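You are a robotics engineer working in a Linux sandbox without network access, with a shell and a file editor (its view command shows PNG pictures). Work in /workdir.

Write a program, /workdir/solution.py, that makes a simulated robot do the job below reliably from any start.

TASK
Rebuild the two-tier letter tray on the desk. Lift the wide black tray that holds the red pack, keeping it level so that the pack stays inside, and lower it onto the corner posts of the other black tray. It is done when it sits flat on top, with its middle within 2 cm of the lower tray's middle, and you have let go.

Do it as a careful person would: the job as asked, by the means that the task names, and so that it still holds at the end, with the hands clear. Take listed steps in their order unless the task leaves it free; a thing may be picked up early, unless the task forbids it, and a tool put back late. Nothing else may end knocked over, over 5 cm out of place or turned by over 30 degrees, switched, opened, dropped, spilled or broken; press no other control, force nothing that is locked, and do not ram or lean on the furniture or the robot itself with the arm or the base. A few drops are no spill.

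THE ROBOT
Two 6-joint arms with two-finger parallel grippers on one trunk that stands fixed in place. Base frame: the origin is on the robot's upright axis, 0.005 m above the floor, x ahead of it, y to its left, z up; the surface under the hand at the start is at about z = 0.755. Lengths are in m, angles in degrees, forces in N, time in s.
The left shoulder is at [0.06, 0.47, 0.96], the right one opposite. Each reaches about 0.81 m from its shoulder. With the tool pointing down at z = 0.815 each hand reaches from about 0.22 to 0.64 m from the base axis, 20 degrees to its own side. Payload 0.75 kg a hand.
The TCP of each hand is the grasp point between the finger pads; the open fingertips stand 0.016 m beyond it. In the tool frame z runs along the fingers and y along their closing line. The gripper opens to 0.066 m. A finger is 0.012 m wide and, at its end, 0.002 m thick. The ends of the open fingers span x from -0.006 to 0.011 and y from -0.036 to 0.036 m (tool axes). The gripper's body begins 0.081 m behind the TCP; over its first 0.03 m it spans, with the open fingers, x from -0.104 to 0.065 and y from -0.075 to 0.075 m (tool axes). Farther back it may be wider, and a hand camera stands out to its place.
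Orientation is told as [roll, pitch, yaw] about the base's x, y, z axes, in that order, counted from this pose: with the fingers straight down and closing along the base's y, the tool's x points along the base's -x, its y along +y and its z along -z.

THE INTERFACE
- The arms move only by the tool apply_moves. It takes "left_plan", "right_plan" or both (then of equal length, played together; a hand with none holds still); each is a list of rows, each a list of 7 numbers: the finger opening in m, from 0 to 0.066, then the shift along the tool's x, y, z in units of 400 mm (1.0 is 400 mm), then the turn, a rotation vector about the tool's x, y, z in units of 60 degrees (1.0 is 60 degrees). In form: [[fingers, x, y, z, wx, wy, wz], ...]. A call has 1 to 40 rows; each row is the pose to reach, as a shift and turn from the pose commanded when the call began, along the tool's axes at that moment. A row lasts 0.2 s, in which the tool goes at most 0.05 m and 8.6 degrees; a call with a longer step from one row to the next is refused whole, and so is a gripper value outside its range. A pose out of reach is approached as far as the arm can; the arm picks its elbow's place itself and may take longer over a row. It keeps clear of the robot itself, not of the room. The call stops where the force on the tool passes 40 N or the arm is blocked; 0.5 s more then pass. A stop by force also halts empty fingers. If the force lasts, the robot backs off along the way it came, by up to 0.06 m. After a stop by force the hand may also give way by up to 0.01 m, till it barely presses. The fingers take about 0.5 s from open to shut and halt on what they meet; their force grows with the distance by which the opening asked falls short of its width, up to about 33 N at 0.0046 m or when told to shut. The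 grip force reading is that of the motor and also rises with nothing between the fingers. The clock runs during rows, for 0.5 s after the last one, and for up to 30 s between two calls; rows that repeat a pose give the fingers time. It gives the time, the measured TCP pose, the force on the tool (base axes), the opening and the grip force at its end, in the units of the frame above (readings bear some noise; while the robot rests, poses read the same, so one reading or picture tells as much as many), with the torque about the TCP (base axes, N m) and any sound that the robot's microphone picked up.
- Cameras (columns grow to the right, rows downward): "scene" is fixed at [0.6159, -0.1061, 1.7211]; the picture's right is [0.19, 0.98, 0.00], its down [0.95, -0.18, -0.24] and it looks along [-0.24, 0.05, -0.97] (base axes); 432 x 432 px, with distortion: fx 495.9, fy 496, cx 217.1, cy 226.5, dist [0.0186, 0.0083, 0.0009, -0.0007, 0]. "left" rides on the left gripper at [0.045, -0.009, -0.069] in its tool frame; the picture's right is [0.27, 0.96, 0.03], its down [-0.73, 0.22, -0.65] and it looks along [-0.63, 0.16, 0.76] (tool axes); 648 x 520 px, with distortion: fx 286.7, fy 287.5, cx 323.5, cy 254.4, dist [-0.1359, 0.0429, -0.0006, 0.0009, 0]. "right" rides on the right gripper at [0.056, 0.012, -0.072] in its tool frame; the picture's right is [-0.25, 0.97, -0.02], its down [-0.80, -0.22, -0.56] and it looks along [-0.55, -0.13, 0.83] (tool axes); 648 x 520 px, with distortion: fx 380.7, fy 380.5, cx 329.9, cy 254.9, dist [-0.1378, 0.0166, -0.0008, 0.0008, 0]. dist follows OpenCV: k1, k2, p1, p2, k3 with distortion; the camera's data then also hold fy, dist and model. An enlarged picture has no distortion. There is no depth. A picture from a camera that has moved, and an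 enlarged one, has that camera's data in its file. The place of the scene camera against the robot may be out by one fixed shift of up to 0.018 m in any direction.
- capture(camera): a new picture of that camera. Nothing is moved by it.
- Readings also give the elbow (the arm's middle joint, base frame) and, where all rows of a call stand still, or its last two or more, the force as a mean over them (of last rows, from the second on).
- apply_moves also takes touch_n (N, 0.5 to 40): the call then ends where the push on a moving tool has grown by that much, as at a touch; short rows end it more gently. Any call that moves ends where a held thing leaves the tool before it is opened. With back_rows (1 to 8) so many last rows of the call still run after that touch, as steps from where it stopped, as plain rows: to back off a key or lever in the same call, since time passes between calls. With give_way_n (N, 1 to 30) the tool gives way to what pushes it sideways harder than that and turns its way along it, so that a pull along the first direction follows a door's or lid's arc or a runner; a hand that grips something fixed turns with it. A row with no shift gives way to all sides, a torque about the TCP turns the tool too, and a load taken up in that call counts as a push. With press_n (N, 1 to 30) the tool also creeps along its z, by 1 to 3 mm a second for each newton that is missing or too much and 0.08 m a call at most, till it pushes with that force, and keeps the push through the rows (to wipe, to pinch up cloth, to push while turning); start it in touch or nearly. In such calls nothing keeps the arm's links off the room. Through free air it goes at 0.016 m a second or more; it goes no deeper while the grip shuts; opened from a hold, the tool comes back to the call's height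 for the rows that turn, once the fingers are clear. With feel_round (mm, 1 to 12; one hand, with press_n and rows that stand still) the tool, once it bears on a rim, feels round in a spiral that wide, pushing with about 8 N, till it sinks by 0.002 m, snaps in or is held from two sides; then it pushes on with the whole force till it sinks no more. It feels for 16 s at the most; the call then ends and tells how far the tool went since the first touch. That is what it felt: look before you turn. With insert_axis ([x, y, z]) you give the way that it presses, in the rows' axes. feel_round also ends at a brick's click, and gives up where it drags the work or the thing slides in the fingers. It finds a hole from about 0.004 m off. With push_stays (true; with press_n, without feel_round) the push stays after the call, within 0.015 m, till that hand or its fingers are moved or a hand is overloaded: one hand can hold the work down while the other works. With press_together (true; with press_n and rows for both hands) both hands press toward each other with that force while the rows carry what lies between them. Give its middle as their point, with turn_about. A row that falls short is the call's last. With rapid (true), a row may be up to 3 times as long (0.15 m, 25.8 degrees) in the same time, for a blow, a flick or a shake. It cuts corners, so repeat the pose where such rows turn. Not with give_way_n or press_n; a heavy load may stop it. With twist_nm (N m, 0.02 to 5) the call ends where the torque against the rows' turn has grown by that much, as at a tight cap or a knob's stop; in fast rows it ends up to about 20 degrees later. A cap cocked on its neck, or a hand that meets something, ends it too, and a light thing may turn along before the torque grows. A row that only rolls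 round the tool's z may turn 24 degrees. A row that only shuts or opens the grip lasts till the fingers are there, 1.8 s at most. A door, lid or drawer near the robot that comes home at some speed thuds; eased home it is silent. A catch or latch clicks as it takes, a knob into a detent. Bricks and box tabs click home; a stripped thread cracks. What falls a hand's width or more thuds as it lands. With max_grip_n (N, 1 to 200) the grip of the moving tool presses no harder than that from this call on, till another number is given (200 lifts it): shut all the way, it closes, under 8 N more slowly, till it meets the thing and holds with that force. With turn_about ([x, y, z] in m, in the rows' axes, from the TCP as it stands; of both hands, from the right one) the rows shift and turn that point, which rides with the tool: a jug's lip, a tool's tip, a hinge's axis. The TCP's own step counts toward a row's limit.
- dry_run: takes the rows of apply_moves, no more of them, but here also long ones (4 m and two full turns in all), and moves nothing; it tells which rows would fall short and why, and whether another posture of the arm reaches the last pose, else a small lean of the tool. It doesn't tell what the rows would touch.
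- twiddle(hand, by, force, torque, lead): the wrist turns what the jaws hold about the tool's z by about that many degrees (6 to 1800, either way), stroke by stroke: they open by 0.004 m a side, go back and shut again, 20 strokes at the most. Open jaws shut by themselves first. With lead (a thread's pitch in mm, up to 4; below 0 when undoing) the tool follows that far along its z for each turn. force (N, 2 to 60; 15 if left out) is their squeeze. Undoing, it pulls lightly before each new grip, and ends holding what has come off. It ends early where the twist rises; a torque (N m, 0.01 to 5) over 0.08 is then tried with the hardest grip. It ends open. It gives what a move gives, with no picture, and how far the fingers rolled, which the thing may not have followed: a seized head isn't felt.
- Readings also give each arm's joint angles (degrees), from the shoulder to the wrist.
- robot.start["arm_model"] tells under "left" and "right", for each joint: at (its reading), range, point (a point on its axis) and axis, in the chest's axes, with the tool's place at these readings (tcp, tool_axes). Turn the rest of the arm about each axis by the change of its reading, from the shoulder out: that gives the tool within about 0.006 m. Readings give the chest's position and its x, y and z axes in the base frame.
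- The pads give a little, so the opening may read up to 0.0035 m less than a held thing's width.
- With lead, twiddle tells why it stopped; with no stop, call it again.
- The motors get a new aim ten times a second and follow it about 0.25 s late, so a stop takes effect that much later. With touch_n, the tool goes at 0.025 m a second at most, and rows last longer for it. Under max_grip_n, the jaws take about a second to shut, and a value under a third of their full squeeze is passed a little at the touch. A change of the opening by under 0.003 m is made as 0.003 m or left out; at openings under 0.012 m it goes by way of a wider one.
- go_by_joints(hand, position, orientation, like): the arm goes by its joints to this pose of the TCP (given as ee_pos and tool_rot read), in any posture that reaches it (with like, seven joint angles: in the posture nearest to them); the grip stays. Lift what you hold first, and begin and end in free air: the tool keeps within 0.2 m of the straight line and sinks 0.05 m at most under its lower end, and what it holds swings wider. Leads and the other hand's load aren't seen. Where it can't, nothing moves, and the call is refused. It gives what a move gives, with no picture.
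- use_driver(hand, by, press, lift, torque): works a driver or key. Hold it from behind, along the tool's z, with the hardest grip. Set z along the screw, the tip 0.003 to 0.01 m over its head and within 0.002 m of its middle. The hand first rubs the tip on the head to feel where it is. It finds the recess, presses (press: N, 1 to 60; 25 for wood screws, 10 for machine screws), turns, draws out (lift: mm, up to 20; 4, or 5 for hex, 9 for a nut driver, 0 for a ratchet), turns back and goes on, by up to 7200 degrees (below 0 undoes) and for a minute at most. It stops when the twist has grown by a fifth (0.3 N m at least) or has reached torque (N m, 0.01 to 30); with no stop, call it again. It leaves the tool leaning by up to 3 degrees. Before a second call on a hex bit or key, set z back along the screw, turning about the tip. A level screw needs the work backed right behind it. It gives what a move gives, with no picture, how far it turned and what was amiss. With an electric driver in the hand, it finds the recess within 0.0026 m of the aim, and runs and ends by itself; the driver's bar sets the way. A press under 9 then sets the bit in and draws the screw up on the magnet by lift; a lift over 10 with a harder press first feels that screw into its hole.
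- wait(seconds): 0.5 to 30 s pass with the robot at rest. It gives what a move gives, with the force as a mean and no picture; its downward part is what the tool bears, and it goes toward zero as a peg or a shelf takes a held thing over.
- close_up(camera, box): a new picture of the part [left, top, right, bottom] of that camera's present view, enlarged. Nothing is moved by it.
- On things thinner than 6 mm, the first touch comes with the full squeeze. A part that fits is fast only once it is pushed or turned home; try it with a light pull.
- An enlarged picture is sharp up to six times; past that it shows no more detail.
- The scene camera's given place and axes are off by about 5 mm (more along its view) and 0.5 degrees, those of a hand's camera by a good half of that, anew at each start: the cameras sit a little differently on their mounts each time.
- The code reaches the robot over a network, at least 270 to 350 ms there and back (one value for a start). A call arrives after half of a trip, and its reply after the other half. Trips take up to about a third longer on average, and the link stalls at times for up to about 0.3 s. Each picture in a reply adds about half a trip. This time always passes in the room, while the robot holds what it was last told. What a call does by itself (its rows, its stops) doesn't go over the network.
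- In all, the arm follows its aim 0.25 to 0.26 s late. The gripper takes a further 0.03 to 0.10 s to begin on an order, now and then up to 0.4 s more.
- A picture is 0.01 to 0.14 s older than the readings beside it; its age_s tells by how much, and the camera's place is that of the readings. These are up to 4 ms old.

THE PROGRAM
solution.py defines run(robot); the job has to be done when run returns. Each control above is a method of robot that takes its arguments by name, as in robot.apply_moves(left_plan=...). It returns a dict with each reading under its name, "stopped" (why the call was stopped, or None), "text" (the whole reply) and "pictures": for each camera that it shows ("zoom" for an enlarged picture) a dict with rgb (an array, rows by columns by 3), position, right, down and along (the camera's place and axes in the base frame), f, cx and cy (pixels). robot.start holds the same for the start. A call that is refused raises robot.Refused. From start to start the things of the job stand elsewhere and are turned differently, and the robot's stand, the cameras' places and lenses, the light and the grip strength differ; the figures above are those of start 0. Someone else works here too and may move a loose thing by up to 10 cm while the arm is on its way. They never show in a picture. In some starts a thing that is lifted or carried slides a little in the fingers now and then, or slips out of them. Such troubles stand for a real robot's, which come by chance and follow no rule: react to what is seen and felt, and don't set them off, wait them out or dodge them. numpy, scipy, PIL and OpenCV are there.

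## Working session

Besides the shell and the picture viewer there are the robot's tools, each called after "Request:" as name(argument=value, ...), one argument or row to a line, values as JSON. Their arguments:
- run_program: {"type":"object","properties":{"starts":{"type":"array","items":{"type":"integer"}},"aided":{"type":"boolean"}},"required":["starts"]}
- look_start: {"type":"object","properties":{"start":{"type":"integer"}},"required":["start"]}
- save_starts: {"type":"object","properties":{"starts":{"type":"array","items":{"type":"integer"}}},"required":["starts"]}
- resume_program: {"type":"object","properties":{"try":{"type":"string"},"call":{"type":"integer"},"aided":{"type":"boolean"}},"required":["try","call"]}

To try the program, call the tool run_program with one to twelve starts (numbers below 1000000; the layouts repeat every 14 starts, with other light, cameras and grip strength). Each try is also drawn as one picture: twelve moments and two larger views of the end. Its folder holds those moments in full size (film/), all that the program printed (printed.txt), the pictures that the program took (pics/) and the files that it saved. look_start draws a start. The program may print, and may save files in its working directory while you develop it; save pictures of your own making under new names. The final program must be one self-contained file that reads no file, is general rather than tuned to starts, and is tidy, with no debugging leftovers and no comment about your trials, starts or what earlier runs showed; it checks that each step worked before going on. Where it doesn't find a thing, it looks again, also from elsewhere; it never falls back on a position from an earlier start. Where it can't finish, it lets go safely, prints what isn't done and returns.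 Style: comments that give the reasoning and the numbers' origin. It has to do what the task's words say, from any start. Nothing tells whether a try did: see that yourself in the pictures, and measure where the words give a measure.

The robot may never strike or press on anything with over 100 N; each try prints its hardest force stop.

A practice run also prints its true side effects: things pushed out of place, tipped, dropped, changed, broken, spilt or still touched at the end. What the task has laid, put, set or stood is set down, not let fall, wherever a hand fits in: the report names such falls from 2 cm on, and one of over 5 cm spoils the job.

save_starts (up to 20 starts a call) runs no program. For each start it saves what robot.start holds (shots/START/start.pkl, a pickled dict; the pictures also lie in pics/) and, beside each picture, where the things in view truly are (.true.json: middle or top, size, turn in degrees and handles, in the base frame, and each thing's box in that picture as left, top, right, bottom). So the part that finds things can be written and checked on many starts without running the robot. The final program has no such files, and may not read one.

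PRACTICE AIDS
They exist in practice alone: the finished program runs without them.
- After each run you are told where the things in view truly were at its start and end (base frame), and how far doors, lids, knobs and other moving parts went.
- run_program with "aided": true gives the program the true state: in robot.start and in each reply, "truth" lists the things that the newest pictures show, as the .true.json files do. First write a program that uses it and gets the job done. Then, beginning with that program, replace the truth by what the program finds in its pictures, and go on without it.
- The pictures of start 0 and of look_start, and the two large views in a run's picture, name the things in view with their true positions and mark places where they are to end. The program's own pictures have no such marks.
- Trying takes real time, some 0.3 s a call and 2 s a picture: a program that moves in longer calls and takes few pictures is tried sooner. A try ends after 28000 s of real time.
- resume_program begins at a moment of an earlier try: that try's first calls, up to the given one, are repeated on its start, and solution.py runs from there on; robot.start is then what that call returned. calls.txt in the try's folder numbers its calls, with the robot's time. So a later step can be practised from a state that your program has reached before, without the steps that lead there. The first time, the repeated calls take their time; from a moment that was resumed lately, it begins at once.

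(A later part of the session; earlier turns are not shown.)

```bash
cd /workdir && ls && cat build.sh drop.sh move.sh show.sh && wc -l dev/p*.py && cat dev/p1_geometry.py
```

```text
__pycache__
build.sh
dev
dev_v1
dev_v2
drop.sh
move.sh
pics
runs
shots
show.sh
solution.py
start0
v
#!/bin/bash
cd /workdir
if [ "$1" = final ]; then cat dev/p[0-9]_*.py | grep -v '# DBG$' > solution.py; else cat dev/p[0-9]_*.py dev/devtail.py > solution.py; fi
python3 -m py_compile solution.py && wc -l solution.py
#!/bin/bash
cd /workdir; (cat dev/p[0-9]_*.py; echo "SEED,NDROP,PDROP=$1,$2,$3"; cat dev/exp_drop.py dev/devtail.py) > solution.py; python3 -m py_compile solution.py
#!/bin/bash
cd /workdir; (cat dev/p[0-9]_*.py; echo "MODES=$1"; cat dev/exp_move.py dev/devtail.py) > solution.py; python3 -m py_compile solution.py
#!/bin/bash
# show.sh runprefix start [grep -v pattern]
cd /workdir; grep -Ev "${3:-^$}" runs/$1_start$2/dbg.txt | sed -e "s/'//g" -e 's/  */ /g' -e 's/\[ /[/g' -e 's/, /,/g' | cut -c1-230
  187 dev/p1_geometry.py
  317 dev/p2_vision.py
  188 dev/p3_arm.py
  210 dev/p4_plan.py
  481 dev/p5_job.py
 1383 total
import contextlib
import copy
import itertools

import cv2
import numpy as np
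from scipy import ndimage, optimize
from scipy.spatial.transform import Rotation

# ---------------------------------------------------------------------------
# Poses: 4 x 4 matrices; lengths in m, angles in degrees.
# ---------------------------------------------------------------------------


def pose(at=(0, 0, 0), turn=(0, 0, 0)):
    """The pose at a place, turned by a rotation vector."""
    T = np.eye(4)
    T[:3, :3] = cv2.Rodrigues(np.radians(np.asarray(turn, float)))[0]
    T[:3, 3] = at
    return T


def about(axis, angle):
    return pose(turn=np.eye(3)["xyz".index(axis)] * angle)


def inv(T):
    return np.linalg.inv(T)


def carry(T, points):
    return np.asarray(points) @ T[:3, :3].T + T[:3, 3]


def nudged(T, step):
    """T shifted by step[:3] and turned about its origin by step[3:] (base axes)."""
    out = pose(turn=step[3:]) @ T
    out[:3, 3] = T[:3, 3] + step[:3]
    return out


def step_to(A, B):
    """The step for which nudged(A, step) is B."""
    turn = Rotation.from_matrix(B[:3, :3] @ A[:3, :3].T).as_rotvec(degrees=True)
    return np.r_[B[:3, 3] - A[:3, 3], turn]


def raised(T, height):
    return pose((0, 0, height)) @ T


def yaw_of(T):
    return np.degrees(np.arctan2(T[1, 0], T[0, 0]))


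def tilt_of(T):
    return np.degrees(np.arccos(np.clip(T[2, 2], -1, 1)))


def levelled(T, z):
    return pose((*T[:2, 3], z), (0, 0, yaw_of(T)))


def scattered(T, shift, turn, count):
    """T, and poses that are slid and turned from it by about so much."""
    steps = np.random.default_rng(0).normal(size=(count, 6)) * (shift, shift, 0, 0, 0, turn)
    return [T] + [nudged(T, step) for step in steps]


def wrapped(angle):
    return (angle + 180) % 360 - 180


def norm(v):
    return np.linalg.norm(v, axis=-1)


def box(low, high):
    """A convex solid as rows (normal, offset): inside, normal . p + offset <= 0."""
    return np.c_[np.r_[np.eye(3), -np.eye(3)], np.r_[-np.asarray(high), low]]


def face(normal, point):
    normal = np.asarray(normal) / norm(normal)
    return [np.r_[normal, -normal @ point]]


def placed(solids, T):
    return [solid @ inv(T) for solid in solids]


def hidden(eye, points, solids):
    """Which points lie behind one of the solids, seen from the eye."""
    out = np.zeros(points.shape[:-1], bool)
    for solid in solids:
        rate = (points - eye) @ solid[:, :3].T + 1e-12
        meet = -(solid[:, :3] @ eye + solid[:, 3]) / rate
        enter = np.where(rate < 0, meet, 0).max(-1)
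        leave = np.where(rate > 0, meet, 1).min(-1)
        out |= enter < leave
    return out


# ---------------------------------------------------------------------------
# The tray, an A4 letter tray measured in close-ups. Its origin is the middle
# of its underside; x runs from the open end to the back wall, z up.
# ---------------------------------------------------------------------------

HALF_LENGTH, HALF_WIDTH, HEIGHT = 0.160, 0.118, 0.060
SIDE_WALL, BACK_WALL, FLOOR = 0.0046, 0.003, 0.003     # thicknesses
BEVEL_LENGTH, NOSE_HEIGHT = 0.050, 0.017               # side walls at the open end
BALANCE_X = 0.010                                      # centre of mass, with the pack
PACK_TOP = 0.022                                       # the pack is 19 mm thick
PACK_FACE = 0.096                                      # its red face is nearly square


def tray_edges():
    """The convex edges: their ends, their two faces' normals, and whether they are on
    the tray's outside."""
    x, y, z = HALF_LENGTH, HALF_WIDTH, HEIGHT
    inner = y - SIDE_WALL
    profile = [(-x, 0), (-x, NOSE_HEIGHT), (BEVEL_LENGTH - x, z), (x, z), (x, 0), (-x, 0)]
    edges = []
    for side in (-1, 1):
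        for across, line, out in ((y, profile, 1), (inner, profile[:4], -1)):
            corners = np.array([(a, side * across, b) for a, b in line])
            edges += [(a, b, np.cross(b - a, (0, 1, 0)) / norm(b - a), (0, side * out, 0), out > 0)
                      for a, b in zip(corners, corners[1:])]
    for a, b, ahead in ((-x, 0, -1), (-x, FLOOR, -1), (x, 0, 1), (x, z, 1), (x - BACK_WALL, z, -1)):
        edges.append(((a, -inner, b), (a, inner, b), (0, 0, 1 if b else -1), (ahead, 0, 0),
                      abs(a) == x))
    return (np.array([edge[:2] for edge in edges]), np.array([edge[2:4] for edge in edges]),
            np.array([edge[4] for edge in edges]))


def tray_parts():
    """The floor and the three walls as convex solids."""
    x, y, z = HALF_LENGTH, HALF_WIDTH, HEIGHT
    bevel = face((NOSE_HEIGHT - z, 0, BEVEL_LENGTH), (-x, 0, NOSE_HEIGHT))
    return [box((-x, -y, 0), (x, y, FLOOR)),
            box((x - BACK_WALL, -y, 0), (x, y, z)),
            np.r_[box((-x, -y, 0), (x, SIDE_WALL - y, z)), bevel],
            np.r_[box((-x, y - SIDE_WALL, 0), (x, y, z)), bevel]]


EDGE_ENDS, EDGE_FACES, EDGE_OUTSIDE = tray_edges()
TRAY_PARTS = tray_parts()
CORNERS = np.array([(x * HALF_LENGTH, y * HALF_WIDTH, 0) for x in (1, -1) for y in (1, -1)])
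FOOT_POINTS = np.array([(x * HALF_LENGTH, y * HALF_WIDTH, 0, 1)
                        for x, y in itertools.product(np.linspace(-1, 1, 5), repeat=2)
                        if max(abs(x), abs(y)) == 1])
# Every centimetre along the outer edges that face upward.
RIM_POINTS = np.concatenate([np.linspace(a, b, int(norm(b - a) / 0.01) + 1) for a, b in
                             EDGE_ENDS[EDGE_OUTSIDE & (EDGE_FACES[:, 0, 2] > 0.5)]])


def gap(A, B):
    """How far apart, seen from above, the corners of two poses of a tray are."""
    return norm((carry(A, CORNERS) - carry(B, CORNERS))[:, :2]).max()


def outline_gap(A, B):
    """The same, whichever way round the tray lies."""
    return min(gap(A, B), gap(A, B @ about("z", 180)))


def seat_on(lower, upper):
    """The upper tray's place on the lower one, the way round that is nearer to it."""
    turned = abs(wrapped(yaw_of(upper) - yaw_of(lower))) > 90
    return lower @ pose((0, 0, HEIGHT), (0, 0, 180 * turned))


def misfit(lower, upper):
    """How far each corner of the upper tray is from its seat: along, across, above."""
    return carry(inv(seat_on(lower, upper)) @ upper, CORNERS) - CORNERS


def at_rest(lower, upper):
    """How the upper tray would lie if put straight down: with its centre of mass as
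    low as the desk under its corners and the lower tray's rim allow."""
    place = levelled(inv(lower) @ upper, 0)
    rim = carry(inv(place), RIM_POINTS)
    props = np.r_[CORNERS, rim[(abs(rim[:, :2]) < CORNERS[0, :2] + SIDE_WALL).all(1)]]
    slope = (-0.5, 0.5)             # steeper, it would slide off the rim
    a, b, z = optimize.linprog((BALANCE_X, 0, 1), -np.c_[props[:, :2], np.ones(len(props))],
                               -props[:, 2], bounds=[slope, slope, (0, None)]).x
    return lower @ place @ pose((0, 0, z), np.degrees(np.arctan((b, -a, 0))))
```

```bash
cd /workdir && cat dev/p2_vision.py
```

```text
# ---------------------------------------------------------------------------
# Seeing
# ---------------------------------------------------------------------------


class View:
    """A picture, its camera, and the solids that are known to be in the way."""

    def __init__(self, picture, blockers=(), frame=np.eye(4)):
        self.rgb = np.array(picture["rgb"], np.float32)
        self.eye = carry(frame, picture["position"])
        self.axes = np.array([picture[k] for k in ("right", "down", "along")]) @ frame[:3, :3].T
        self.focal = np.array([picture["f"], picture.get("fy", picture["f"])], float)
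        self.centre = np.array([picture["cx"], picture["cy"]], float)
        self.lens = np.array(picture.get("dist", np.zeros(5)), float)
        self.size = np.array(self.rgb.shape[1::-1])
        self.blockers = list(blockers)

    def project(self, points):
        """Pixels of points; far outside the picture for those out of the lens's field."""
        local = (points - self.eye) @ self.axes.T
        depth = np.maximum(local[..., 2], 1e-3)
        x, y = local[..., 0] / depth, local[..., 1] / depth
        k1, k2, p1, p2, k3 = self.lens
        r2 = x * x + y * y
        gain = 1 + r2 * (k1 + r2 * (k2 + r2 * k3))
        bent = np.stack([x * gain + 2 * p1 * x * y + p2 * (r2 + 2 * x * x),
                         y * gain + 2 * p2 * x * y + p1 * (r2 + 2 * y * y)], -1)
        # Past about 58 degrees off the axis the lens polynomial may fold back.
        return np.where((r2 < 2.5)[..., None], bent * self.focal + self.centre, -1e4)

    def holds(self, pixels, margin=0):
        return ((pixels >= margin) & (pixels <= self.size - 1 - margin)).all(-1)

    def sample(self, pixels, image):
        return cv2.remap(image, pixels.astype(np.float32), None, cv2.INTER_LINEAR,
                         borderMode=cv2.BORDER_REPLICATE)

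    def pixels_per_m(self, point):
        return self.focal[0] / norm(point - self.eye)

    def shrunk(self, times):
        small = copy.copy(self)
        small.rgb = cv2.resize(self.rgb, None, fx=1 / times, fy=1 / times,
                               interpolation=cv2.INTER_AREA)
        small.focal, small.centre = self.focal / times, (self.centre + 0.5) / times - 0.5
        small.size = np.array(small.rgb.shape[1::-1])
        return small

    def behind(self, tray, margin=0.004):
        """The same view with one more tray in the way, grown by what it may be off."""
        view = copy.copy(self)
        if tray is not None:
            grown = [part - (0, 0, 0, margin) for part in TRAY_PARTS]
            view.blockers = self.blockers + placed(grown, tray)
        return view

    def shows(self, points):
        return self.holds(self.project(points)) & ~hidden(self.eye, points, self.blockers)


PIECE = 12          # px of edge that are averaged into one measurement
FINE = 0.5          # px between the samples across an edge
GRAZING = 0.15      # sine of the angle under which a glossy wall only mirrors the desk
# Marks for a fit's score, which is about 1.6 where the model lies on a tray:
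CHANCE = 0.7        # what it gets on clutter,
FAIR = 1.0          # more than on the best clutter nearby,
GOOD = 1.2          # more than on two or three of a tray's sides,
SURE = 1.4          # more than on a tray that lies back to front.


def edge_pieces(view, T):
    """The visible pieces of a tray's edges: their pixels, their normals, how they
    move with a step of the tray, and whether they are part of its outline (then
    the normal points outward)."""
    pieces, outline = [], []
    for (a, b), faces, outside in zip(carry(T, EDGE_ENDS), EDGE_FACES @ T[:3, :3].T, EDGE_OUTSIDE):
        middle = (a + b) / 2
        to_eye = (view.eye - middle) / norm(view.eye - middle)
        facing = faces @ to_eye
        if facing.max() > GRAZING:
            length = norm(np.cross(b - a, to_eye)) * view.pixels_per_m(middle)
            n = min(int(length / PIECE + 0.3), 80)
            pieces += [(a + (b - a) * (k + 0.5) / n, (b - a) / norm(b - a), faces[facing.argmin()])
                       for k in range(n)]
            outline += [outside and facing.min() <= GRAZING] * n
    pieces = np.reshape(pieces, (-1, 3, 3))
    points = pieces[:, 0]
    # Tested 1 mm ahead of the edge, so that the edge does not hide itself.
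    ahead = points - 0.001 * (points - view.eye) / norm(points - view.eye)[:, None]
    keep = view.holds(view.project(points), PIECE / 2) & view.behind(T, 0).shows(ahead)
    points, ways, outward = pieces[keep].swapaxes(0, 1)

    pixels = view.project(points)
    normals = (view.project(points + 1e-4 * ways) - pixels)[:, ::-1] * (1, -1)
    normals /= norm(normals)[:, None] + 1e-12
    by_shift = np.stack([((view.project(points + 1e-5 * e) - pixels) * normals).sum(1) / 1e-5
                         for e in np.eye(3)], 1)
    sign = np.where((by_shift * outward).sum(1, keepdims=True) < 0, -1, 1)
    by_turn = np.radians(np.cross(points - T[:3, 3], by_shift))
    return pixels, sign * normals, sign * np.c_[by_shift, by_turn], np.array(outline, bool)[keep]


def edge_peaks(view, pixels, normals, outline, offsets):
    """For each piece and offset along its normal: how clearly the picture has an
    edge there (0 to 1), and that edge's exact offset."""
    along = normals[:, ::-1] * (1, -1)
    across = pixels[:, None] + normals[:, None] * offsets[:, None]
    strip = np.mean([view.sample(across + k * along[:, None], view.rgb)
                     for k in np.linspace(-0.45, 0.45, 10) * PIECE], 0)
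    slope = ndimage.gaussian_filter1d(strip, 0.6 / FINE, axis=1, order=1) / FINE
    size = np.sqrt((slope ** 2).mean(2))
    before, after = np.roll(size, 1, 1), np.roll(size, -1, 1)
    peak = (size > before) & (size >= after) & view.holds(across, 1)
    peak[:, [0, -1]] = False
    exact = offsets + FINE * peak * (after - before) / (2 * (2 * size - before - after) + 1e-9)
    # An edge has to stand out from the halo that a camera's sharpening draws within
    # 3 px of a stronger one, and from the grain. Edges between black faces are
    # faint, so each is weighed against the brightness round it.
    halo = 0.3 * ndimage.maximum_filter1d(size, int(6 / FINE) + 1, axis=1)
    grain = 2 * np.percentile(size, 20) + 0.2
    clear = np.maximum(size - np.maximum(halo, grain), 0)
    strength = peak * clear / (clear + grain + 0.4 * np.sqrt(strip.mean(2)))
    # A black tray is seldom lighter than what lies beyond its outline.
    return strength * np.where(outline[:, None] & (slope.mean(2) < 0), 0.3, 1), exact


class Fit:
    """A tray's pose; the share of its visible outline that pictures confirm; how far
    (m) its corners may be off; and how strong its edges are, on average and in sum."""

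    def __init__(self, T, support=0.0, doubt=np.inf, score=0.0, pieces=1):
        self.T, self.support, self.doubt, self.score = T, support, doubt, score
        self.evidence = (score - CHANCE) * pieces


def fit_once(views, T, expected, spread, reach, tries):
    """Moves the model from T onto the edges that lie within reach (px).

    For small steps the edges move in proportion to the step, so many guesses can be
    drawn to the edges at once. The first ones are random; later ones hop from the
    best so far, so that the fit does not stay on the wrong face of a wall."""
    offsets = np.arange(-reach, reach + FINE, FINE)
    found = []
    for view in views:
        pixels, normals, motion, outline = edge_pieces(view, T)
        if len(pixels):
            found.append((motion, outline, *edge_peaks(view, pixels, normals, outline, offsets)))
    if sum(f[1].sum() for f in found) < 10 or not any(f[2].any() for f in found):
        return Fit(T)
    motion, outline, strength, exact = (np.concatenate(f) for f in zip(*found))
    share = np.where(outline, 1.0, 0.6)
    products = (motion[:, :, None] * motion[:, None]).reshape(-1, 36)
    prior, home = inv(spread), step_to(T, expected)
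    rows = np.arange(len(motion)) * len(offsets)
    widths = [w for w in (5.6, 2.8) if w <= reach / 5] + [1.4, 0.7]
    pulls, aims = {}, {}
    for width in widths:
        kernel = np.exp(-0.5 * np.minimum(((offsets[:, None] - offsets) / width) ** 2, 60))
        pulls[width] = (strength @ kernel).ravel()
        aims[width] = ((strength * exact) @ kernel).ravel() / (pulls[width] + 1e-9)

    def cells(steps):
        at = np.rint((steps @ motion.T + reach) / FINE)
        return rows + np.clip(at, 0, len(offsets) - 1).astype(int)

    def settle(steps, widths):
        for width in np.repeat(widths, 4):
            at = cells(steps)
            pull = pulls[width][at]
            weight = share * pull / (pull + 0.15) / width ** 2
            stiffness = (weight @ products).reshape(-1, 6, 6) + prior
            load = (weight * aims[width][at]) @ motion + prior @ home
            steps = np.linalg.solve(stiffness, load[..., None])[..., 0]
        met = pulls[0.7][cells(steps)]
        score = np.log1p(met / 0.15) @ share - ((steps - home) @ prior * (steps - home)).sum(1)
        k = score.argmax()
        return score[k], steps[k], met[k], stiffness[k]

    best = settle(np.zeros((1, 6)), [0.7, 0.7])
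    random = np.random.default_rng(0)
    scatter = inv(prior + products.mean(0).reshape(6, 6) / (reach / 5) ** 2)
    give = motion @ inv(prior + motion.T @ motion)     # moves one piece, the others least
    give /= (give * motion).sum(1, keepdims=True) + 1e-12
    for stage in range(4 if tries else 0):
        if stage == 0:
            trial = settle(random.normal(size=(tries, 6)) @ np.linalg.cholesky(scatter).T, widths)
        else:
            odds = strength.ravel().astype(float) ** 2
            peak = random.choice(strength.size, tries, p=odds / odds.sum())
            piece = peak // len(offsets)
            miss = exact.ravel()[peak] - motion[piece] @ best[1]
            trial = settle(best[1] + give[piece] * miss[:, None], [1.4, 0.7])
        best = max(best, trial, key=lambda result: result[0])
    score, step, met, stiffness = best
    variance = np.diag(inv(stiffness))
    doubt = np.sqrt(variance[:3].sum() + variance[3:].sum() * np.radians(HALF_LENGTH) ** 2)
    return Fit(nudged(T, step), (met[outline] > 0.1).mean(), doubt, score / share.sum(), share.sum())


def spread_of(shift, turn, tilt=None, lift=None, pivot=(0, 0, 0)):
    """The covariance of a step that may well come to shift (m) and turn, or to tilt
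    and lift where these differ; it turns about pivot (from the tray's origin)."""
    tilt, lift = tilt or turn, lift or shift
    lever = np.eye(6)
    lever[:3, 3:] = np.radians(np.cross(pivot, np.eye(3))).T
    return lever @ np.diag(np.square([shift, shift, lift, tilt, tilt, turn])) @ lever.T


def fit_tray(views, expected, spread, first=None):
    """The tray near an expected pose; the search begins there or at first."""
    variance = np.diag(spread)
    likely = np.sqrt(variance[:2].max()) + np.radians(np.sqrt(variance[5])) * HALF_WIDTH
    scale = max(view.pixels_per_m(expected[:3, 3]) for view in views)
    wide = int(np.clip(2 * scale * likely, 12, 60))
    fit = Fit(expected if first is None else first)
    # A long step may bring other edges into view, so each result is rated afresh.
    for reach, tries in ((12, 0), (wide, 120), (max(wide // 2, 12), 60)):
        moved = fit_once(views, fit.T, expected, spread, reach, tries) if tries else fit
        rated = fit_once(views, moved.T, expected, spread, 12, 0)
        fit = best_of([fit, rated]) if tries else rated
    return fit


def best_of(fits):
    return max(fits, key=lambda fit: fit.evidence)


def find_pack(view, T):
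    """The middle of the pack's red face in a tray's frame, or None.

    Glare may bleach the red to cream, so the face is told by its size and by being
    redder or lighter than the floor on three sides; a wall may hide the fourth."""
    cell = 0.004
    ticks = np.arange(-55, 56) * cell
    flat = np.stack(np.meshgrid(ticks, ticks, [PACK_TOP], indexing="ij"), -1)[:, :, 0]
    red, green, _ = cv2.split(cv2.GaussianBlur(view.rgb, (0, 0), 1))
    glow = np.log(np.maximum(3 * red - 2 * green, 0) + 40)
    half = round(PACK_FACE / 2 / cell)
    best, place = 0.13, None            # between print on paper (0.09) and a bleached pack (0.19)
    for yaw in range(0, 90, 10):
        spots = carry(pose(turn=(0, 0, yaw)), flat)
        laid = view.sample(view.project(carry(T, spots)), glow)
        floor = (abs(spots[..., :2]) < (HALF_LENGTH, HALF_WIDTH - 0.025)).all(-1)
        # The face covers a sixth of the floor; what covers over a quarter is not the pack.
        laid = np.maximum(laid, np.percentile(laid[floor], 75))
        steps = []
        for axis, side in itertools.product((0, 1), (-1, 1)):
            line = ndimage.uniform_filter1d(laid, 2 * half - 6, axis=1 - axis)
            inner, outer = (np.roll(line, side * (half + k), axis) for k in (-3, 3))
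            steps.append(inner - outer)
        contrast = np.sort(steps, 0)[1] * floor
        if contrast.max() > best:
            best, place = contrast.max(), spots.reshape(-1, 3)[contrast.argmax()]
    find_pack.best = best  # DBG
    return place


def holds_pack(view, T):
    return find_pack(view, T) is not None


def tray_guesses(view, floor_z, paper=False):
    """Up to ten level poses at which the picture shows a dark-rimmed box of a tray's
    size, the likeliest first. With paper, a light A4 sheet inside it counts as well.

    For each heading the picture is laid out flat, once at the height of the rim and
    once at that of the underside, so that the outline becomes rows and columns."""
    cell = 0.004
    ticks = np.arange(-190, 191) * cell              # covers all that the arms reach
    flat = np.stack(np.meshgrid(ticks, ticks, [0.0], indexing="ij"), -1)[:, :, 0]
    middle = np.array([0.45, 0, floor_z])
    grey = cv2.GaussianBlur(np.sqrt(view.rgb.mean(2) + 6), (0, 0), 0.8)
    maps = [view.sample(view.project(flat + middle + (0, 0, z)), grey) for z in (0, HEIGHT)]
    maps.append(np.float32(view.shows(flat + middle + (0, 0, HEIGHT / 2))))
    halves = [round(HALF_LENGTH / cell), round(HALF_WIDTH / cell)]

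    def line(rise, shown, axis, side, inset=0):
        """For a tray on each cell: how much of one side, inset by so many cells, lies
        on a rise. What is hidden counts as much as clutter does."""
        edge = np.where(shown > 0.99, np.tanh(np.maximum(rise, 0) / 0.5), 0.15)
        mean = ndimage.uniform_filter1d(edge, 2 * halves[1 - axis], axis=1 - axis)
        return np.roll(np.sqrt(mean + 0.01), side * (inset - halves[axis]), axis)

    guesses = []
    for yaw in range(0, 180, 3):
        frame = pose(middle, (0, 0, yaw))
        eye = carry(inv(frame), view.eye)
        warp = cv2.getRotationMatrix2D((190, 190), -yaw, 1)
        *turned, shown = (cv2.warpAffine(m, warp, m.shape) for m in maps)
        walls, ends = {}, {}
        for axis, side in itertools.product((0, 1), (-1, 1)):
            low, high = (side * np.gradient(m, axis=axis) for m in turned)
            # Seen from outside, a wall's outline is its foot; from inside, its rim.
            outside = np.expand_dims(side * (eye[axis] - ticks) > 0, 1 - axis)
            walls[axis, side] = line(np.where(outside, low, high), shown, axis, side)
            ends[axis, side] = 0.6 * line(low, shown, axis, side)
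            if paper:
                # The sheet ends 12 mm inside the outline, unless a rim cuts it off.
                sheet = line(-low, shown, axis, side, 3)
                walls[axis, side] += np.maximum(sheet, line(-high * outside, shown, axis, side, 1))
                ends[axis, side] += sheet
        for back in (1, -1):
            score = (walls[1, 1] + walls[1, -1] + walls[0, back] + ends[0, -back]) / (1 + paper)
            # Peaks with over half of the full score.
            tops = np.argwhere((score == cv2.dilate(score, np.ones((9, 9)))) & (score > 1.8))
            guesses += [(score[i, j], frame @ pose(flat[i, j], (0, 0, 90 - 90 * back)))
                        for i, j in tops]
    chosen = []
    for _, T in sorted(guesses, key=lambda guess: -guess[0]):
        if all(outline_gap(T, other) > 0.03 for other in chosen):
            chosen.append(T)
            if len(chosen) == 10:
                break
    return chosen
```

```bash
cd /workdir && cat dev/p3_arm.py dev/p4_plan.py
```

```text
# ---------------------------------------------------------------------------
# The arms
# ---------------------------------------------------------------------------

FINGERS_DOWN = pose(turn=(0, 180, 0))
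WIDE_OPEN = 0.066
FINGERTIP = 0.016           # beyond the TCP
# How far friction keeps each joint behind its command (half its lost motion on
# reversing). The shoulder's comes to a centimetre at the hand.
LAG = np.array([0.12, 1.05, 0.35, 0.12, 0.2, 0.15])


class Trouble(Exception):
    """A step has not worked; the text says what was seen or felt."""


class Arm:
    """One arm. Its methods take and give poses as the motors read them; as_read and
    as_seen translate from and to the scene camera's frame, in which trays are kept."""

    def __init__(self, robot, readings, name):
        self.robot, self.readings, self.name = robot, readings, name
        model = robot.start["arm_model"][name]
        points = np.array([*model["point"], model["tcp"]]) + robot.start["chest position"]
        self.shoulder = points[1]
        self.links = norm(np.diff(points[[1, 3, 5, 7]], axis=0))
        # Here the shoulder and elbow count from the straight arm, so their ranges shift.
        self.limits = np.delete(np.array(model["range"], float), 2, 0)
        self.limits[1:3] += (self.joints()[1:3] - np.array(model["at"])[[1, 3]])[:, None]
        self.command = self.tcp()
        self.droop = np.zeros(6)        # command less reading, apart from LAG
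        self.opening = WIDE_OPEN
        self.shift = np.zeros(3)        # a place as read, less that place as seen
        self.skew = np.eye(4)           # the true tool in the tool as read
        # The hand's camera, with the fingers in its view, in the tool's frame.
        self.camera = View(robot.start["pictures"][name], self.fingers(WIDE_OPEN), inv(self.tcp()))

    def tcp(self):
        T = pose(self.readings[self.name + "_ee_pos"])
        angles = self.readings[self.name + "_tool_rot"]
        T[:3, :3] = Rotation.from_euler("xyz", angles, degrees=True).as_matrix()
        return T @ FINGERS_DOWN

    def joints(self):
        return self.solve(self.tcp())[0]

    def width(self):
        return self.readings[self.name + "_gripper_width"]

    def as_read(self, T):
        return pose(self.shift) @ T @ inv(self.skew)

    def as_seen(self, T):
        return pose(-self.shift) @ T @ self.skew

    def solve(self, T):
        """Joint angles (elbow up, wrist bent down) for one pose or an array of them,
        and the wrist's distance from the shoulder."""
        upper, fore, hand = self.links
        wrist = T[..., :3, 3] - hand * T[..., :3, 2] - self.shoulder
        span = norm(wrist)
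        swing = np.arctan2(wrist[..., 1], wrist[..., 0])
        bend = np.arccos(np.clip((span ** 2 - upper ** 2 - fore ** 2) / (2 * upper * fore), -1, 1))
        dip = (np.arctan2(norm(wrist[..., :2]), wrist[..., 2])
               - np.arctan2(fore * np.sin(bend), upper + fore * np.cos(bend)))
        forearm = Rotation.from_euler("ZY", np.stack([swing, dip + bend], -1).reshape(-1, 2))
        rest = forearm.inv().as_matrix().reshape(T[..., :3, :3].shape) @ T[..., :3, :3]
        angles = [swing, dip, bend, np.arctan2(rest[..., 1, 2], rest[..., 0, 2]),
                  np.arccos(np.clip(rest[..., 2, 2], -1, 1)),
                  np.arctan2(rest[..., 2, 1], -rest[..., 2, 0])]
        return np.degrees(np.stack(angles, -1)), span

    def frames(self, q):
        """The poses of the elbow, the wrist and the TCP; z runs along each link."""
        upper, fore, hand = (pose((0, 0, length)) for length in self.links)
        elbow = pose(self.shoulder) @ about("z", q[0]) @ about("y", q[1]) @ upper
        wrist = elbow @ about("y", q[2]) @ about("z", q[3]) @ fore
        return elbow, wrist, wrist @ about("y", q[4]) @ about("z", q[5]) @ hand

    def fingers(self, width):
        """Wedges round the two fingers, in the tool's frame, with 3 mm to spare."""
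        inner, tip = width / 2 - 0.003, FINGERTIP + 0.003
        wedge = np.r_[box((-0.04, inner, -0.09), (0.04, inner + 0.05, tip)),
                      face((0, 1, 0.55), (0, inner + 0.009, tip)),
                      face((1, 0, 0.15), (0.014, 0, tip)),
                      face((-1, 0, 0.15), (-0.009, 0, tip))]
        return [wedge, wedge * (1, -1, 1, 1)]

    def solids(self, q):
        """Boxes round the links, the gripper's slide, its camera bracket and its
        neck, in the scene camera's frame."""
        elbow, wrist, tcp = (self.as_seen(T) for T in self.frames(q))
        link = [box((-0.04, -0.035, -0.32), (0.04, 0.035, 0.03))]
        hand = [box((-0.03, -0.078, -0.125), (0.03, 0.078, -0.08)),
                box((-0.13, -0.026, -0.14), (0.065, 0.026, -0.08)),
                box((-0.035, -0.035, -0.22), (0.035, 0.035, -0.08))]
        return placed(link, elbow) + placed(link, wrist) + placed(hand + self.fingers(0), tcp)

    def look(self, blockers):
        """A picture from the hand's camera, placed in the scene camera's frame."""
        picture = self.robot.capture(camera=self.name)["pictures"][self.name]
        tcp = self.as_seen(self.tcp())
        return View(picture, blockers + placed(self.fingers(self.width()), tcp),
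                    tcp @ inv(self.tcp()))

    def send(self, commands):
        """Plays commanded poses as rows, then rests for two rows to settle."""
        poses = [self.command]
        for T in commands:
            first, step = poses[-1], step_to(poses[-1], T)
            n = int(max(norm(step[:3]) / 0.048, norm(step[3:]) / 8.2)) + 1     # a row's limits
            poses += [nudged(first, step * k / n) for k in range(1, n + 1)]
        poses = poses[1:] + poses[-1:] * 2
        for k in range(0, len(poses), 40):
            part = poses[k:k + 40]
            steps = [step_to(np.eye(4), inv(self.command) @ T) for T in part]
            rows = [np.r_[self.opening, s[:3] / 0.4, s[3:] / 60].tolist() for s in steps]
            try:
                reply = self.robot.apply_moves(**{self.name + "_plan": rows})
            except self.robot.Refused as refusal:
                raise Trouble(f"a move of the {self.name} arm was refused: {refusal}") from None
            self.readings.update(reply)
            if reply["stopped"]:
                self.command = self.tcp()
                raise Trouble(f"the {self.name} arm was stopped: {reply['stopped']}")
            self.command = part[-1]

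    def feels_friction(self):
        """Whether the force reading may be friction alone. Within 5 cm of full stretch
        the elbow has so little lever that its friction reads as 30 to 40 N along the arm."""
        q, span = self.solve(self.tcp())
        line = (self.frames(q)[1][:3, 3] - self.shoulder) / span
        across = norm(np.cross(self.readings[self.name + "_wrist_force"], line))
        return self.links[:2].sum() - span < 0.05 and across < 20

    def follow(self, path, retries=8):
        """Goes through joint angles, each command leading by the joint's lag."""
        start = last = self.joints()
        lead = self.solve(self.command)[0] - start
        commands, way = [], np.zeros(6)
        for q in path:
            moving = abs(q - last) > 0.04          # less is lost in the readings' rounding
            way = np.where(moving, np.sign(q - last), way)
            last = np.where(moving, q, last)
            lead = np.where(moving, self.droop + way * LAG, lead)
            commands.append(self.frames(q + lead)[2])
        try:
            self.send(commands)
        except Trouble as trouble:
            if retries and "force" in str(trouble) and self.feels_friction():
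                dbg("FRICTION STOP", self.name)  # DBG
                return self.follow(path[norm(path - self.joints()).argmin():], retries - 1)
            self.droop = np.zeros(6)
            raise
        # What a joint missed is put down to droop; half of it after a short move,
        # where sticking and slipping scatter the result by some 0.15 degrees.
        trust = np.where(abs(path[-1] - start) > 2, 0.8, 0.5) * abs(way)
        self.droop += trust * np.clip(path[-1] - self.joints(), -2, 2)

    def glide(self, poses, pace=0.025):
        """Goes through poses along straight lines, by pace (m) a row. A degree counts
        as 5 mm: so far it swings the far corner of a held tray."""
        path, first = [], self.tcp()
        for T in poses:
            step = step_to(first, T)
            n = int(max(norm(step[:3]), 0.005 * norm(step[3:])) / pace) + 1
            path += [nudged(first, step * k / n) for k in range(1, n + 1)]
            first = T
        self.follow(self.solve(np.array(path))[0])

    def swing(self, T):
        """Goes to a pose by the joints, so that none of them passes its range."""
        first, last = self.joints(), self.solve(T)[0]
        self.follow(np.linspace(first, last, int(abs(last - first).max() / 5) + 2)[1:])

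    def settle(self, T, within=0.002):
        """Repeats the last bit of a move till the readings agree with its aim."""
        for _ in range(3):
            step = step_to(self.tcp(), T)
            if norm(step[:3]) < within and norm(step[3:]) < 1:
                return
            self.glide([T], 0.005)

    def set_fingers(self, opening):
        self.opening = opening
        self.send([self.command] * 2)


# ---------------------------------------------------------------------------
# Planning: which hand takes which wall, and which way the tray travels
# ---------------------------------------------------------------------------

DEEP_GRIP = 0.030       # TCP under the rim; the fingertips stay 11 mm over the floor
SHALLOW_GRIP = 0.017    # the fingertips stay 5 mm over the pack
ASTRIDE = 0.028         # opening for passing over a wall: 12 mm of play a side
SAG = 2.5               # the pads let a tray that hangs by one wall dip by so much
CLEARANCE = 0.028       # of the carried tray over the other one's rim
STAND_FRONT = 0.20      # the robot's own stand ends at x = 0.17
HANDOVER_COST = 3       # costs are scaled so that 1 is a pose or step that is just awkward


class Grip:
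    """A hand on a side wall (side: 1 left, -1 right), abreast of the centre of mass.
    It may lean along the wall, which brings its wrist nearer to its shoulder."""

    def __init__(self, arm, side, facing, lean, pack):
        self.arm, self.side, self.facing, self.lean = arm, side, facing, lean
        wall = (BALANCE_X, side * (HALF_WIDTH - SIDE_WALL / 2))
        # The pack reaches 0.085 m from its face's middle, the inner finger 0.02 m from the wall.
        depth = SHALLOW_GRIP if pack is None or norm(pack[:2] - wall) < 0.105 else DEEP_GRIP
        spot = pose((*wall, HEIGHT - depth))
        tool = about("z", facing) @ about("y", -lean) @ FINGERS_DOWN
        # The true TCP in the tray's frame, while the tray stands and while it hangs.
        self.standing = spot @ tool
        self.hanging = self.sagged(self.standing)
        self.cost = 0.3 * (lean / 25) ** 2 + 0.3 * (depth == SHALLOW_GRIP)

    def sagged(self, tcp):
        return nudged(tcp, np.array([0, 0, 0, -self.side * SAG, 0, 0]))

    def posture(self):
        return self.arm, self.side, self.facing

    def tcp_for(self, tray):
        return self.arm.as_read(tray @ self.hanging)

    def tray(self):
        return self.arm.as_seen(self.arm.tcp()) @ inv(self.hanging)


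def all_grips(arms, pack):
    """Past these leans the gripper's body or its camera would come down on the rim."""
    return [Grip(*choice, pack) for choice in
            itertools.product(arms, (1, -1), (0, 180), (-18, -9, 0, 9, 18, 25))]


def strain(arm, tcps):
    """How awkward poses are: 0 where the arm is at ease, about 1 where it is nearly
    stretched or its wrist nearly straight, and infinite where it is no use trying."""
    q, span = arm.solve(tcps)
    slack = arm.links[:2].sum() - span
    room = np.minimum(q - arm.limits[:, 0], arm.limits[:, 1] - q).min(-1)
    # With under 30 mm of slack, the elbow's friction alone may set off the force stop.
    cost = (np.maximum(0.075 - slack, 0) / 0.045) ** 2 + (np.maximum(0.045 - slack, 0) / 0.009) ** 2
    cost += (np.maximum(50 - q[..., 4], 0) / 25) ** 2 + (np.maximum(25 - room, 0) / 15) ** 2
    return np.where((slack > 0.008) & (q[..., 4] > 15) & (room > 5), cost, np.inf)


def crowding(grip, upper, lower):
    """A cost for bringing the fingers down within 8 mm of the other tray."""
    # The fingers' backs: 2 mm thick at the tip and about 0.5 mm more per mm upward.
    backs = [(x, side * (ASTRIDE / 2 + 0.002 + 0.5 * up), FINGERTIP - up)
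             for x in (-0.01, 0.015) for side in (1, -1) for up in np.arange(0, 0.051, 0.005)]
    backs = carry(inv(lower) @ upper @ grip.standing, backs)
    room = min((backs @ part[:, :3].T + part[:, 3]).max(1).min() for part in TRAY_PARTS)
    return 10 * max(1 - room / 0.008, 0)


class FreeRoom:
    """The part of the desk that the tray may sweep: where the two trays stand, between
    them, and from there to the robot. Beyond it, tall things may stand."""

    CELL, CORNER = 0.005, np.array([0.0, -1.2])

    def __init__(self, *trays):
        feet = [(FOOT_POINTS @ T.T)[:, :2] for T in trays]
        between = np.concatenate(feet)
        between[:, 0] = np.minimum(between[:, 0], min(foot[:, 0].max() for foot in feet) - 0.03)
        taken = np.ones((240, 480), np.uint8)
        for points in feet + [between]:
            points = np.r_[points, points * (0, 1)]
            cells = np.rint((points - self.CORNER) / self.CELL).astype(np.int32)
            cv2.fillConvexPoly(taken, cv2.convexHull(cells[:, ::-1].copy()), 0)
        self.depth = self.CELL * (ndimage.distance_transform_edt(taken)
                                  - ndimage.distance_transform_edt(1 - taken))

    def beyond(self, points):
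        """How far points lie outside the free room (below 0 inside it)."""
        cells = np.rint((points[..., :2] - self.CORNER) / self.CELL).astype(int)
        cells = np.clip(cells, 0, np.array(self.depth.shape) - 1)
        return self.depth[cells[..., 0], cells[..., 1]]


def tray_routes(upper, lower):
    """Level routes from over the upper tray's place to over the lower tray, as arrays
    of poses, with their costs. Each has two straight legs and turns on them or between."""
    start, end = upper[:2, 3], lower[:2, 3]
    vias = [(start + end) / 2]
    vias += [(x, start[1] + part * (end[1] - start[1]))
             for x in np.arange(0.37, 0.54, 0.02) for part in (0, 0.25, 0.5, 0.75, 1)]
    short = wrapped(yaw_of(lower) - yaw_of(upper))
    # Both open ends should face one way; back to front is the last resort.
    turns = [(short, 0), (wrapped(short + 180), 12)]
    if abs(short) > 120:
        turns.append((short - 360 * np.sign(short), 0))
    timings = [(0, 1), (0.5, 0.5), (1, 1), (0, 0), (0.25, 0.75), (0.5, 1), (0, 0.5)]
    tracks, costs = [], []
    for via, (turn, cost), timing in itertools.product(vias, turns, timings):
        corners = np.c_[[start, via, via, end], yaw_of(upper) + turn * np.array([0, *timing, 1])]
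        gone = np.r_[0, np.cumsum(norm(np.diff(corners, axis=0) * (1, 1, 0.003)) + 1e-6)]
        tracks.append([np.interp(np.linspace(0, gone[-1], 25), gone, c) for c in corners.T])
        costs.append(cost + gone[-1])
    x, y, yaw = np.transpose(tracks, (1, 0, 2))
    routes = np.tile(pose((0, 0, lower[2, 3] + HEIGHT + CLEARANCE)), (*x.shape, 1, 1))
    routes[..., 0, 3], routes[..., 1, 3] = x, y
    routes[..., 0, 0] = routes[..., 1, 1] = np.cos(np.radians(yaw))
    routes[..., 1, 0] = np.sin(np.radians(yaw))
    routes[..., 0, 1] = -routes[..., 1, 0]

    feet = FOOT_POINTS @ routes.swapaxes(-1, -2)
    beyond = FreeRoom(upper, lower).beyond(feet).max(2)
    costs = np.array(costs) + (np.maximum(beyond.max(1), 0) / 0.015) ** 2
    costs += np.maximum(beyond + 0.02, 0).mean(1) / 0.02         # rather keep 2 cm inside it
    # Both trays stand on the desk, but a little nearer to the robot it ends, and a tray
    # that slipped there would fall to the floor.
    costs += (np.maximum(min(start[0], end[0]) - 0.02 - x.min(1), 0) / 0.02) ** 2
    nearest = min(STAND_FRONT, feet[:, [0, -1], :, 0].min() - 0.001)
    costs[feet[..., 0].min((1, 2)) < nearest] = np.inf
    keep = costs < costs.min() + 25
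    return routes[keep], costs[keep]


def plan_carry(arms, upper, lower, pack, held=None, liked=None):
    """The cheapest way to bring the tray over the lower one, as one or two legs of
    (grip, poses). With two, the other hand takes the opposite wall on the way.
    It begins with the held grip, or else rather with one in the liked posture."""
    routes, costs = tray_routes(upper, lower)
    so_far, from_here = {}, {}
    for grip in all_grips(arms, pack) + ([held] if held else []):
        along = strain(grip.arm, grip.tcp_for(routes))
        # On the far wall the hand would stand out among the things behind the trays.
        along[grip.side * routes[..., 0, 1] > 0.7] = np.inf
        landing = strain(grip.arm, grip.tcp_for(raised(routes[:, -1:], -CLEARANCE)))
        rest = np.maximum(np.maximum.accumulate(along[:, ::-1], 1)[:, ::-1], landing)
        if np.isfinite(rest).any():
            from_here[grip] = rest
        if grip is held:
            so_far[grip] = np.maximum.accumulate(along, 1)
            so_far[grip][:, 0] = 0          # it may hand over where it is
        elif held is None:
            taking = max(strain(grip.arm, grip.arm.as_read(raised(upper, z) @ grip.standing))
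                         for z in (0, 0.06))
            if np.isfinite(taking):
                so_far[grip] = (np.maximum(np.maximum.accumulate(along, 1), taking)
                                + grip.cost + crowding(grip, upper, lower)
                                + 1.5 * (grip.posture() != liked))

    best, legs = np.inf, None
    for first, before in so_far.items():
        if first in from_here:
            total = costs + before[:, -1] + from_here[first][:, -1]
            r = total.argmin()
            if total[r] < best:
                best, legs = total[r], [(first, routes[r])]
        for second, after in from_here.items():
            if second.arm is first.arm or second.side == first.side:
                continue
            # Each hand has to be on its own side, or the arms would cross.
            left = first if first.arm.name == "left" else second
            own_side = left.side * routes[..., 1, 1]
            total = costs[:, None] + before + after + second.cost + HANDOVER_COST + 1 - own_side
            total += after[:, -1:] + np.where(own_side > 0.75, 0, np.inf)
            r, k = np.unravel_index(total.argmin(), total.shape)
            if total[r, k] < best:
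                best, legs = total[r, k], [(first, routes[r, :k + 1]), (second, routes[r, k:])]
    if legs is None:
        raise Trouble("no hand reaches from the one tray to the other")
    return legs


def stages(poses):
    """A route cut into parts in which the tray's corners go about 6 cm at most."""
    length = sum(gap(A, B) for A, B in zip(poses, poses[1:]))
    return np.array_split(poses, min(int(length / 0.06) + 1, len(poses)))


def viewpoints(grip, tray, room, shared):
    """TCP poses from which the hand's camera sees most of a tray, the best first. Over
    a tray that it shares with the other hand, it keeps to its own side."""
    arm, rated = grip.arm, []
    asides = np.array([0, 0.06, 0.12]) + 0.08 * shared
    for back, aside, up, lean in itertools.product((0.05, 0.10, 0.15, 0.20), asides,
                                                   (0.19, 0.25), (-20, -5, 10)):
        T = (levelled(tray, tray[2, 3] + up) @ pose((0, grip.side * aside, 0), (0, 0, grip.facing))
             @ pose((-back, 0, 0), (0, -lean, 0)) @ FINGERS_DOWN)
        cost = strain(arm, arm.as_read(T)) + abs(lean - grip.lean) / 40
        # The hand stands out 0.13 m ahead of its fingers and 0.08 m to the other sides.
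        hand = carry(T, [(-0.13, 0, -0.12), (0.08, 0, -0.12), (0, 0.08, -0.1), (0, -0.08, -0.1)])
        cost += (max(room.beyond(hand).max(), 0) / 0.015) ** 2
        if np.isfinite(cost):
            _, _, motion, outline = edge_pieces(arm.camera, inv(T) @ tray)
            known = motion[outline].T @ motion[outline] + inv(spread_of(0.02, 5))
            variance = np.diag(inv(known))
            doubt = np.sqrt(variance[:3].sum() + variance[3:].sum() * np.radians(HALF_LENGTH) ** 2)
            rated.append((cost + doubt / 0.002, T))
    return [T for _, T in sorted(rated, key=lambda pair: pair[0])]
```

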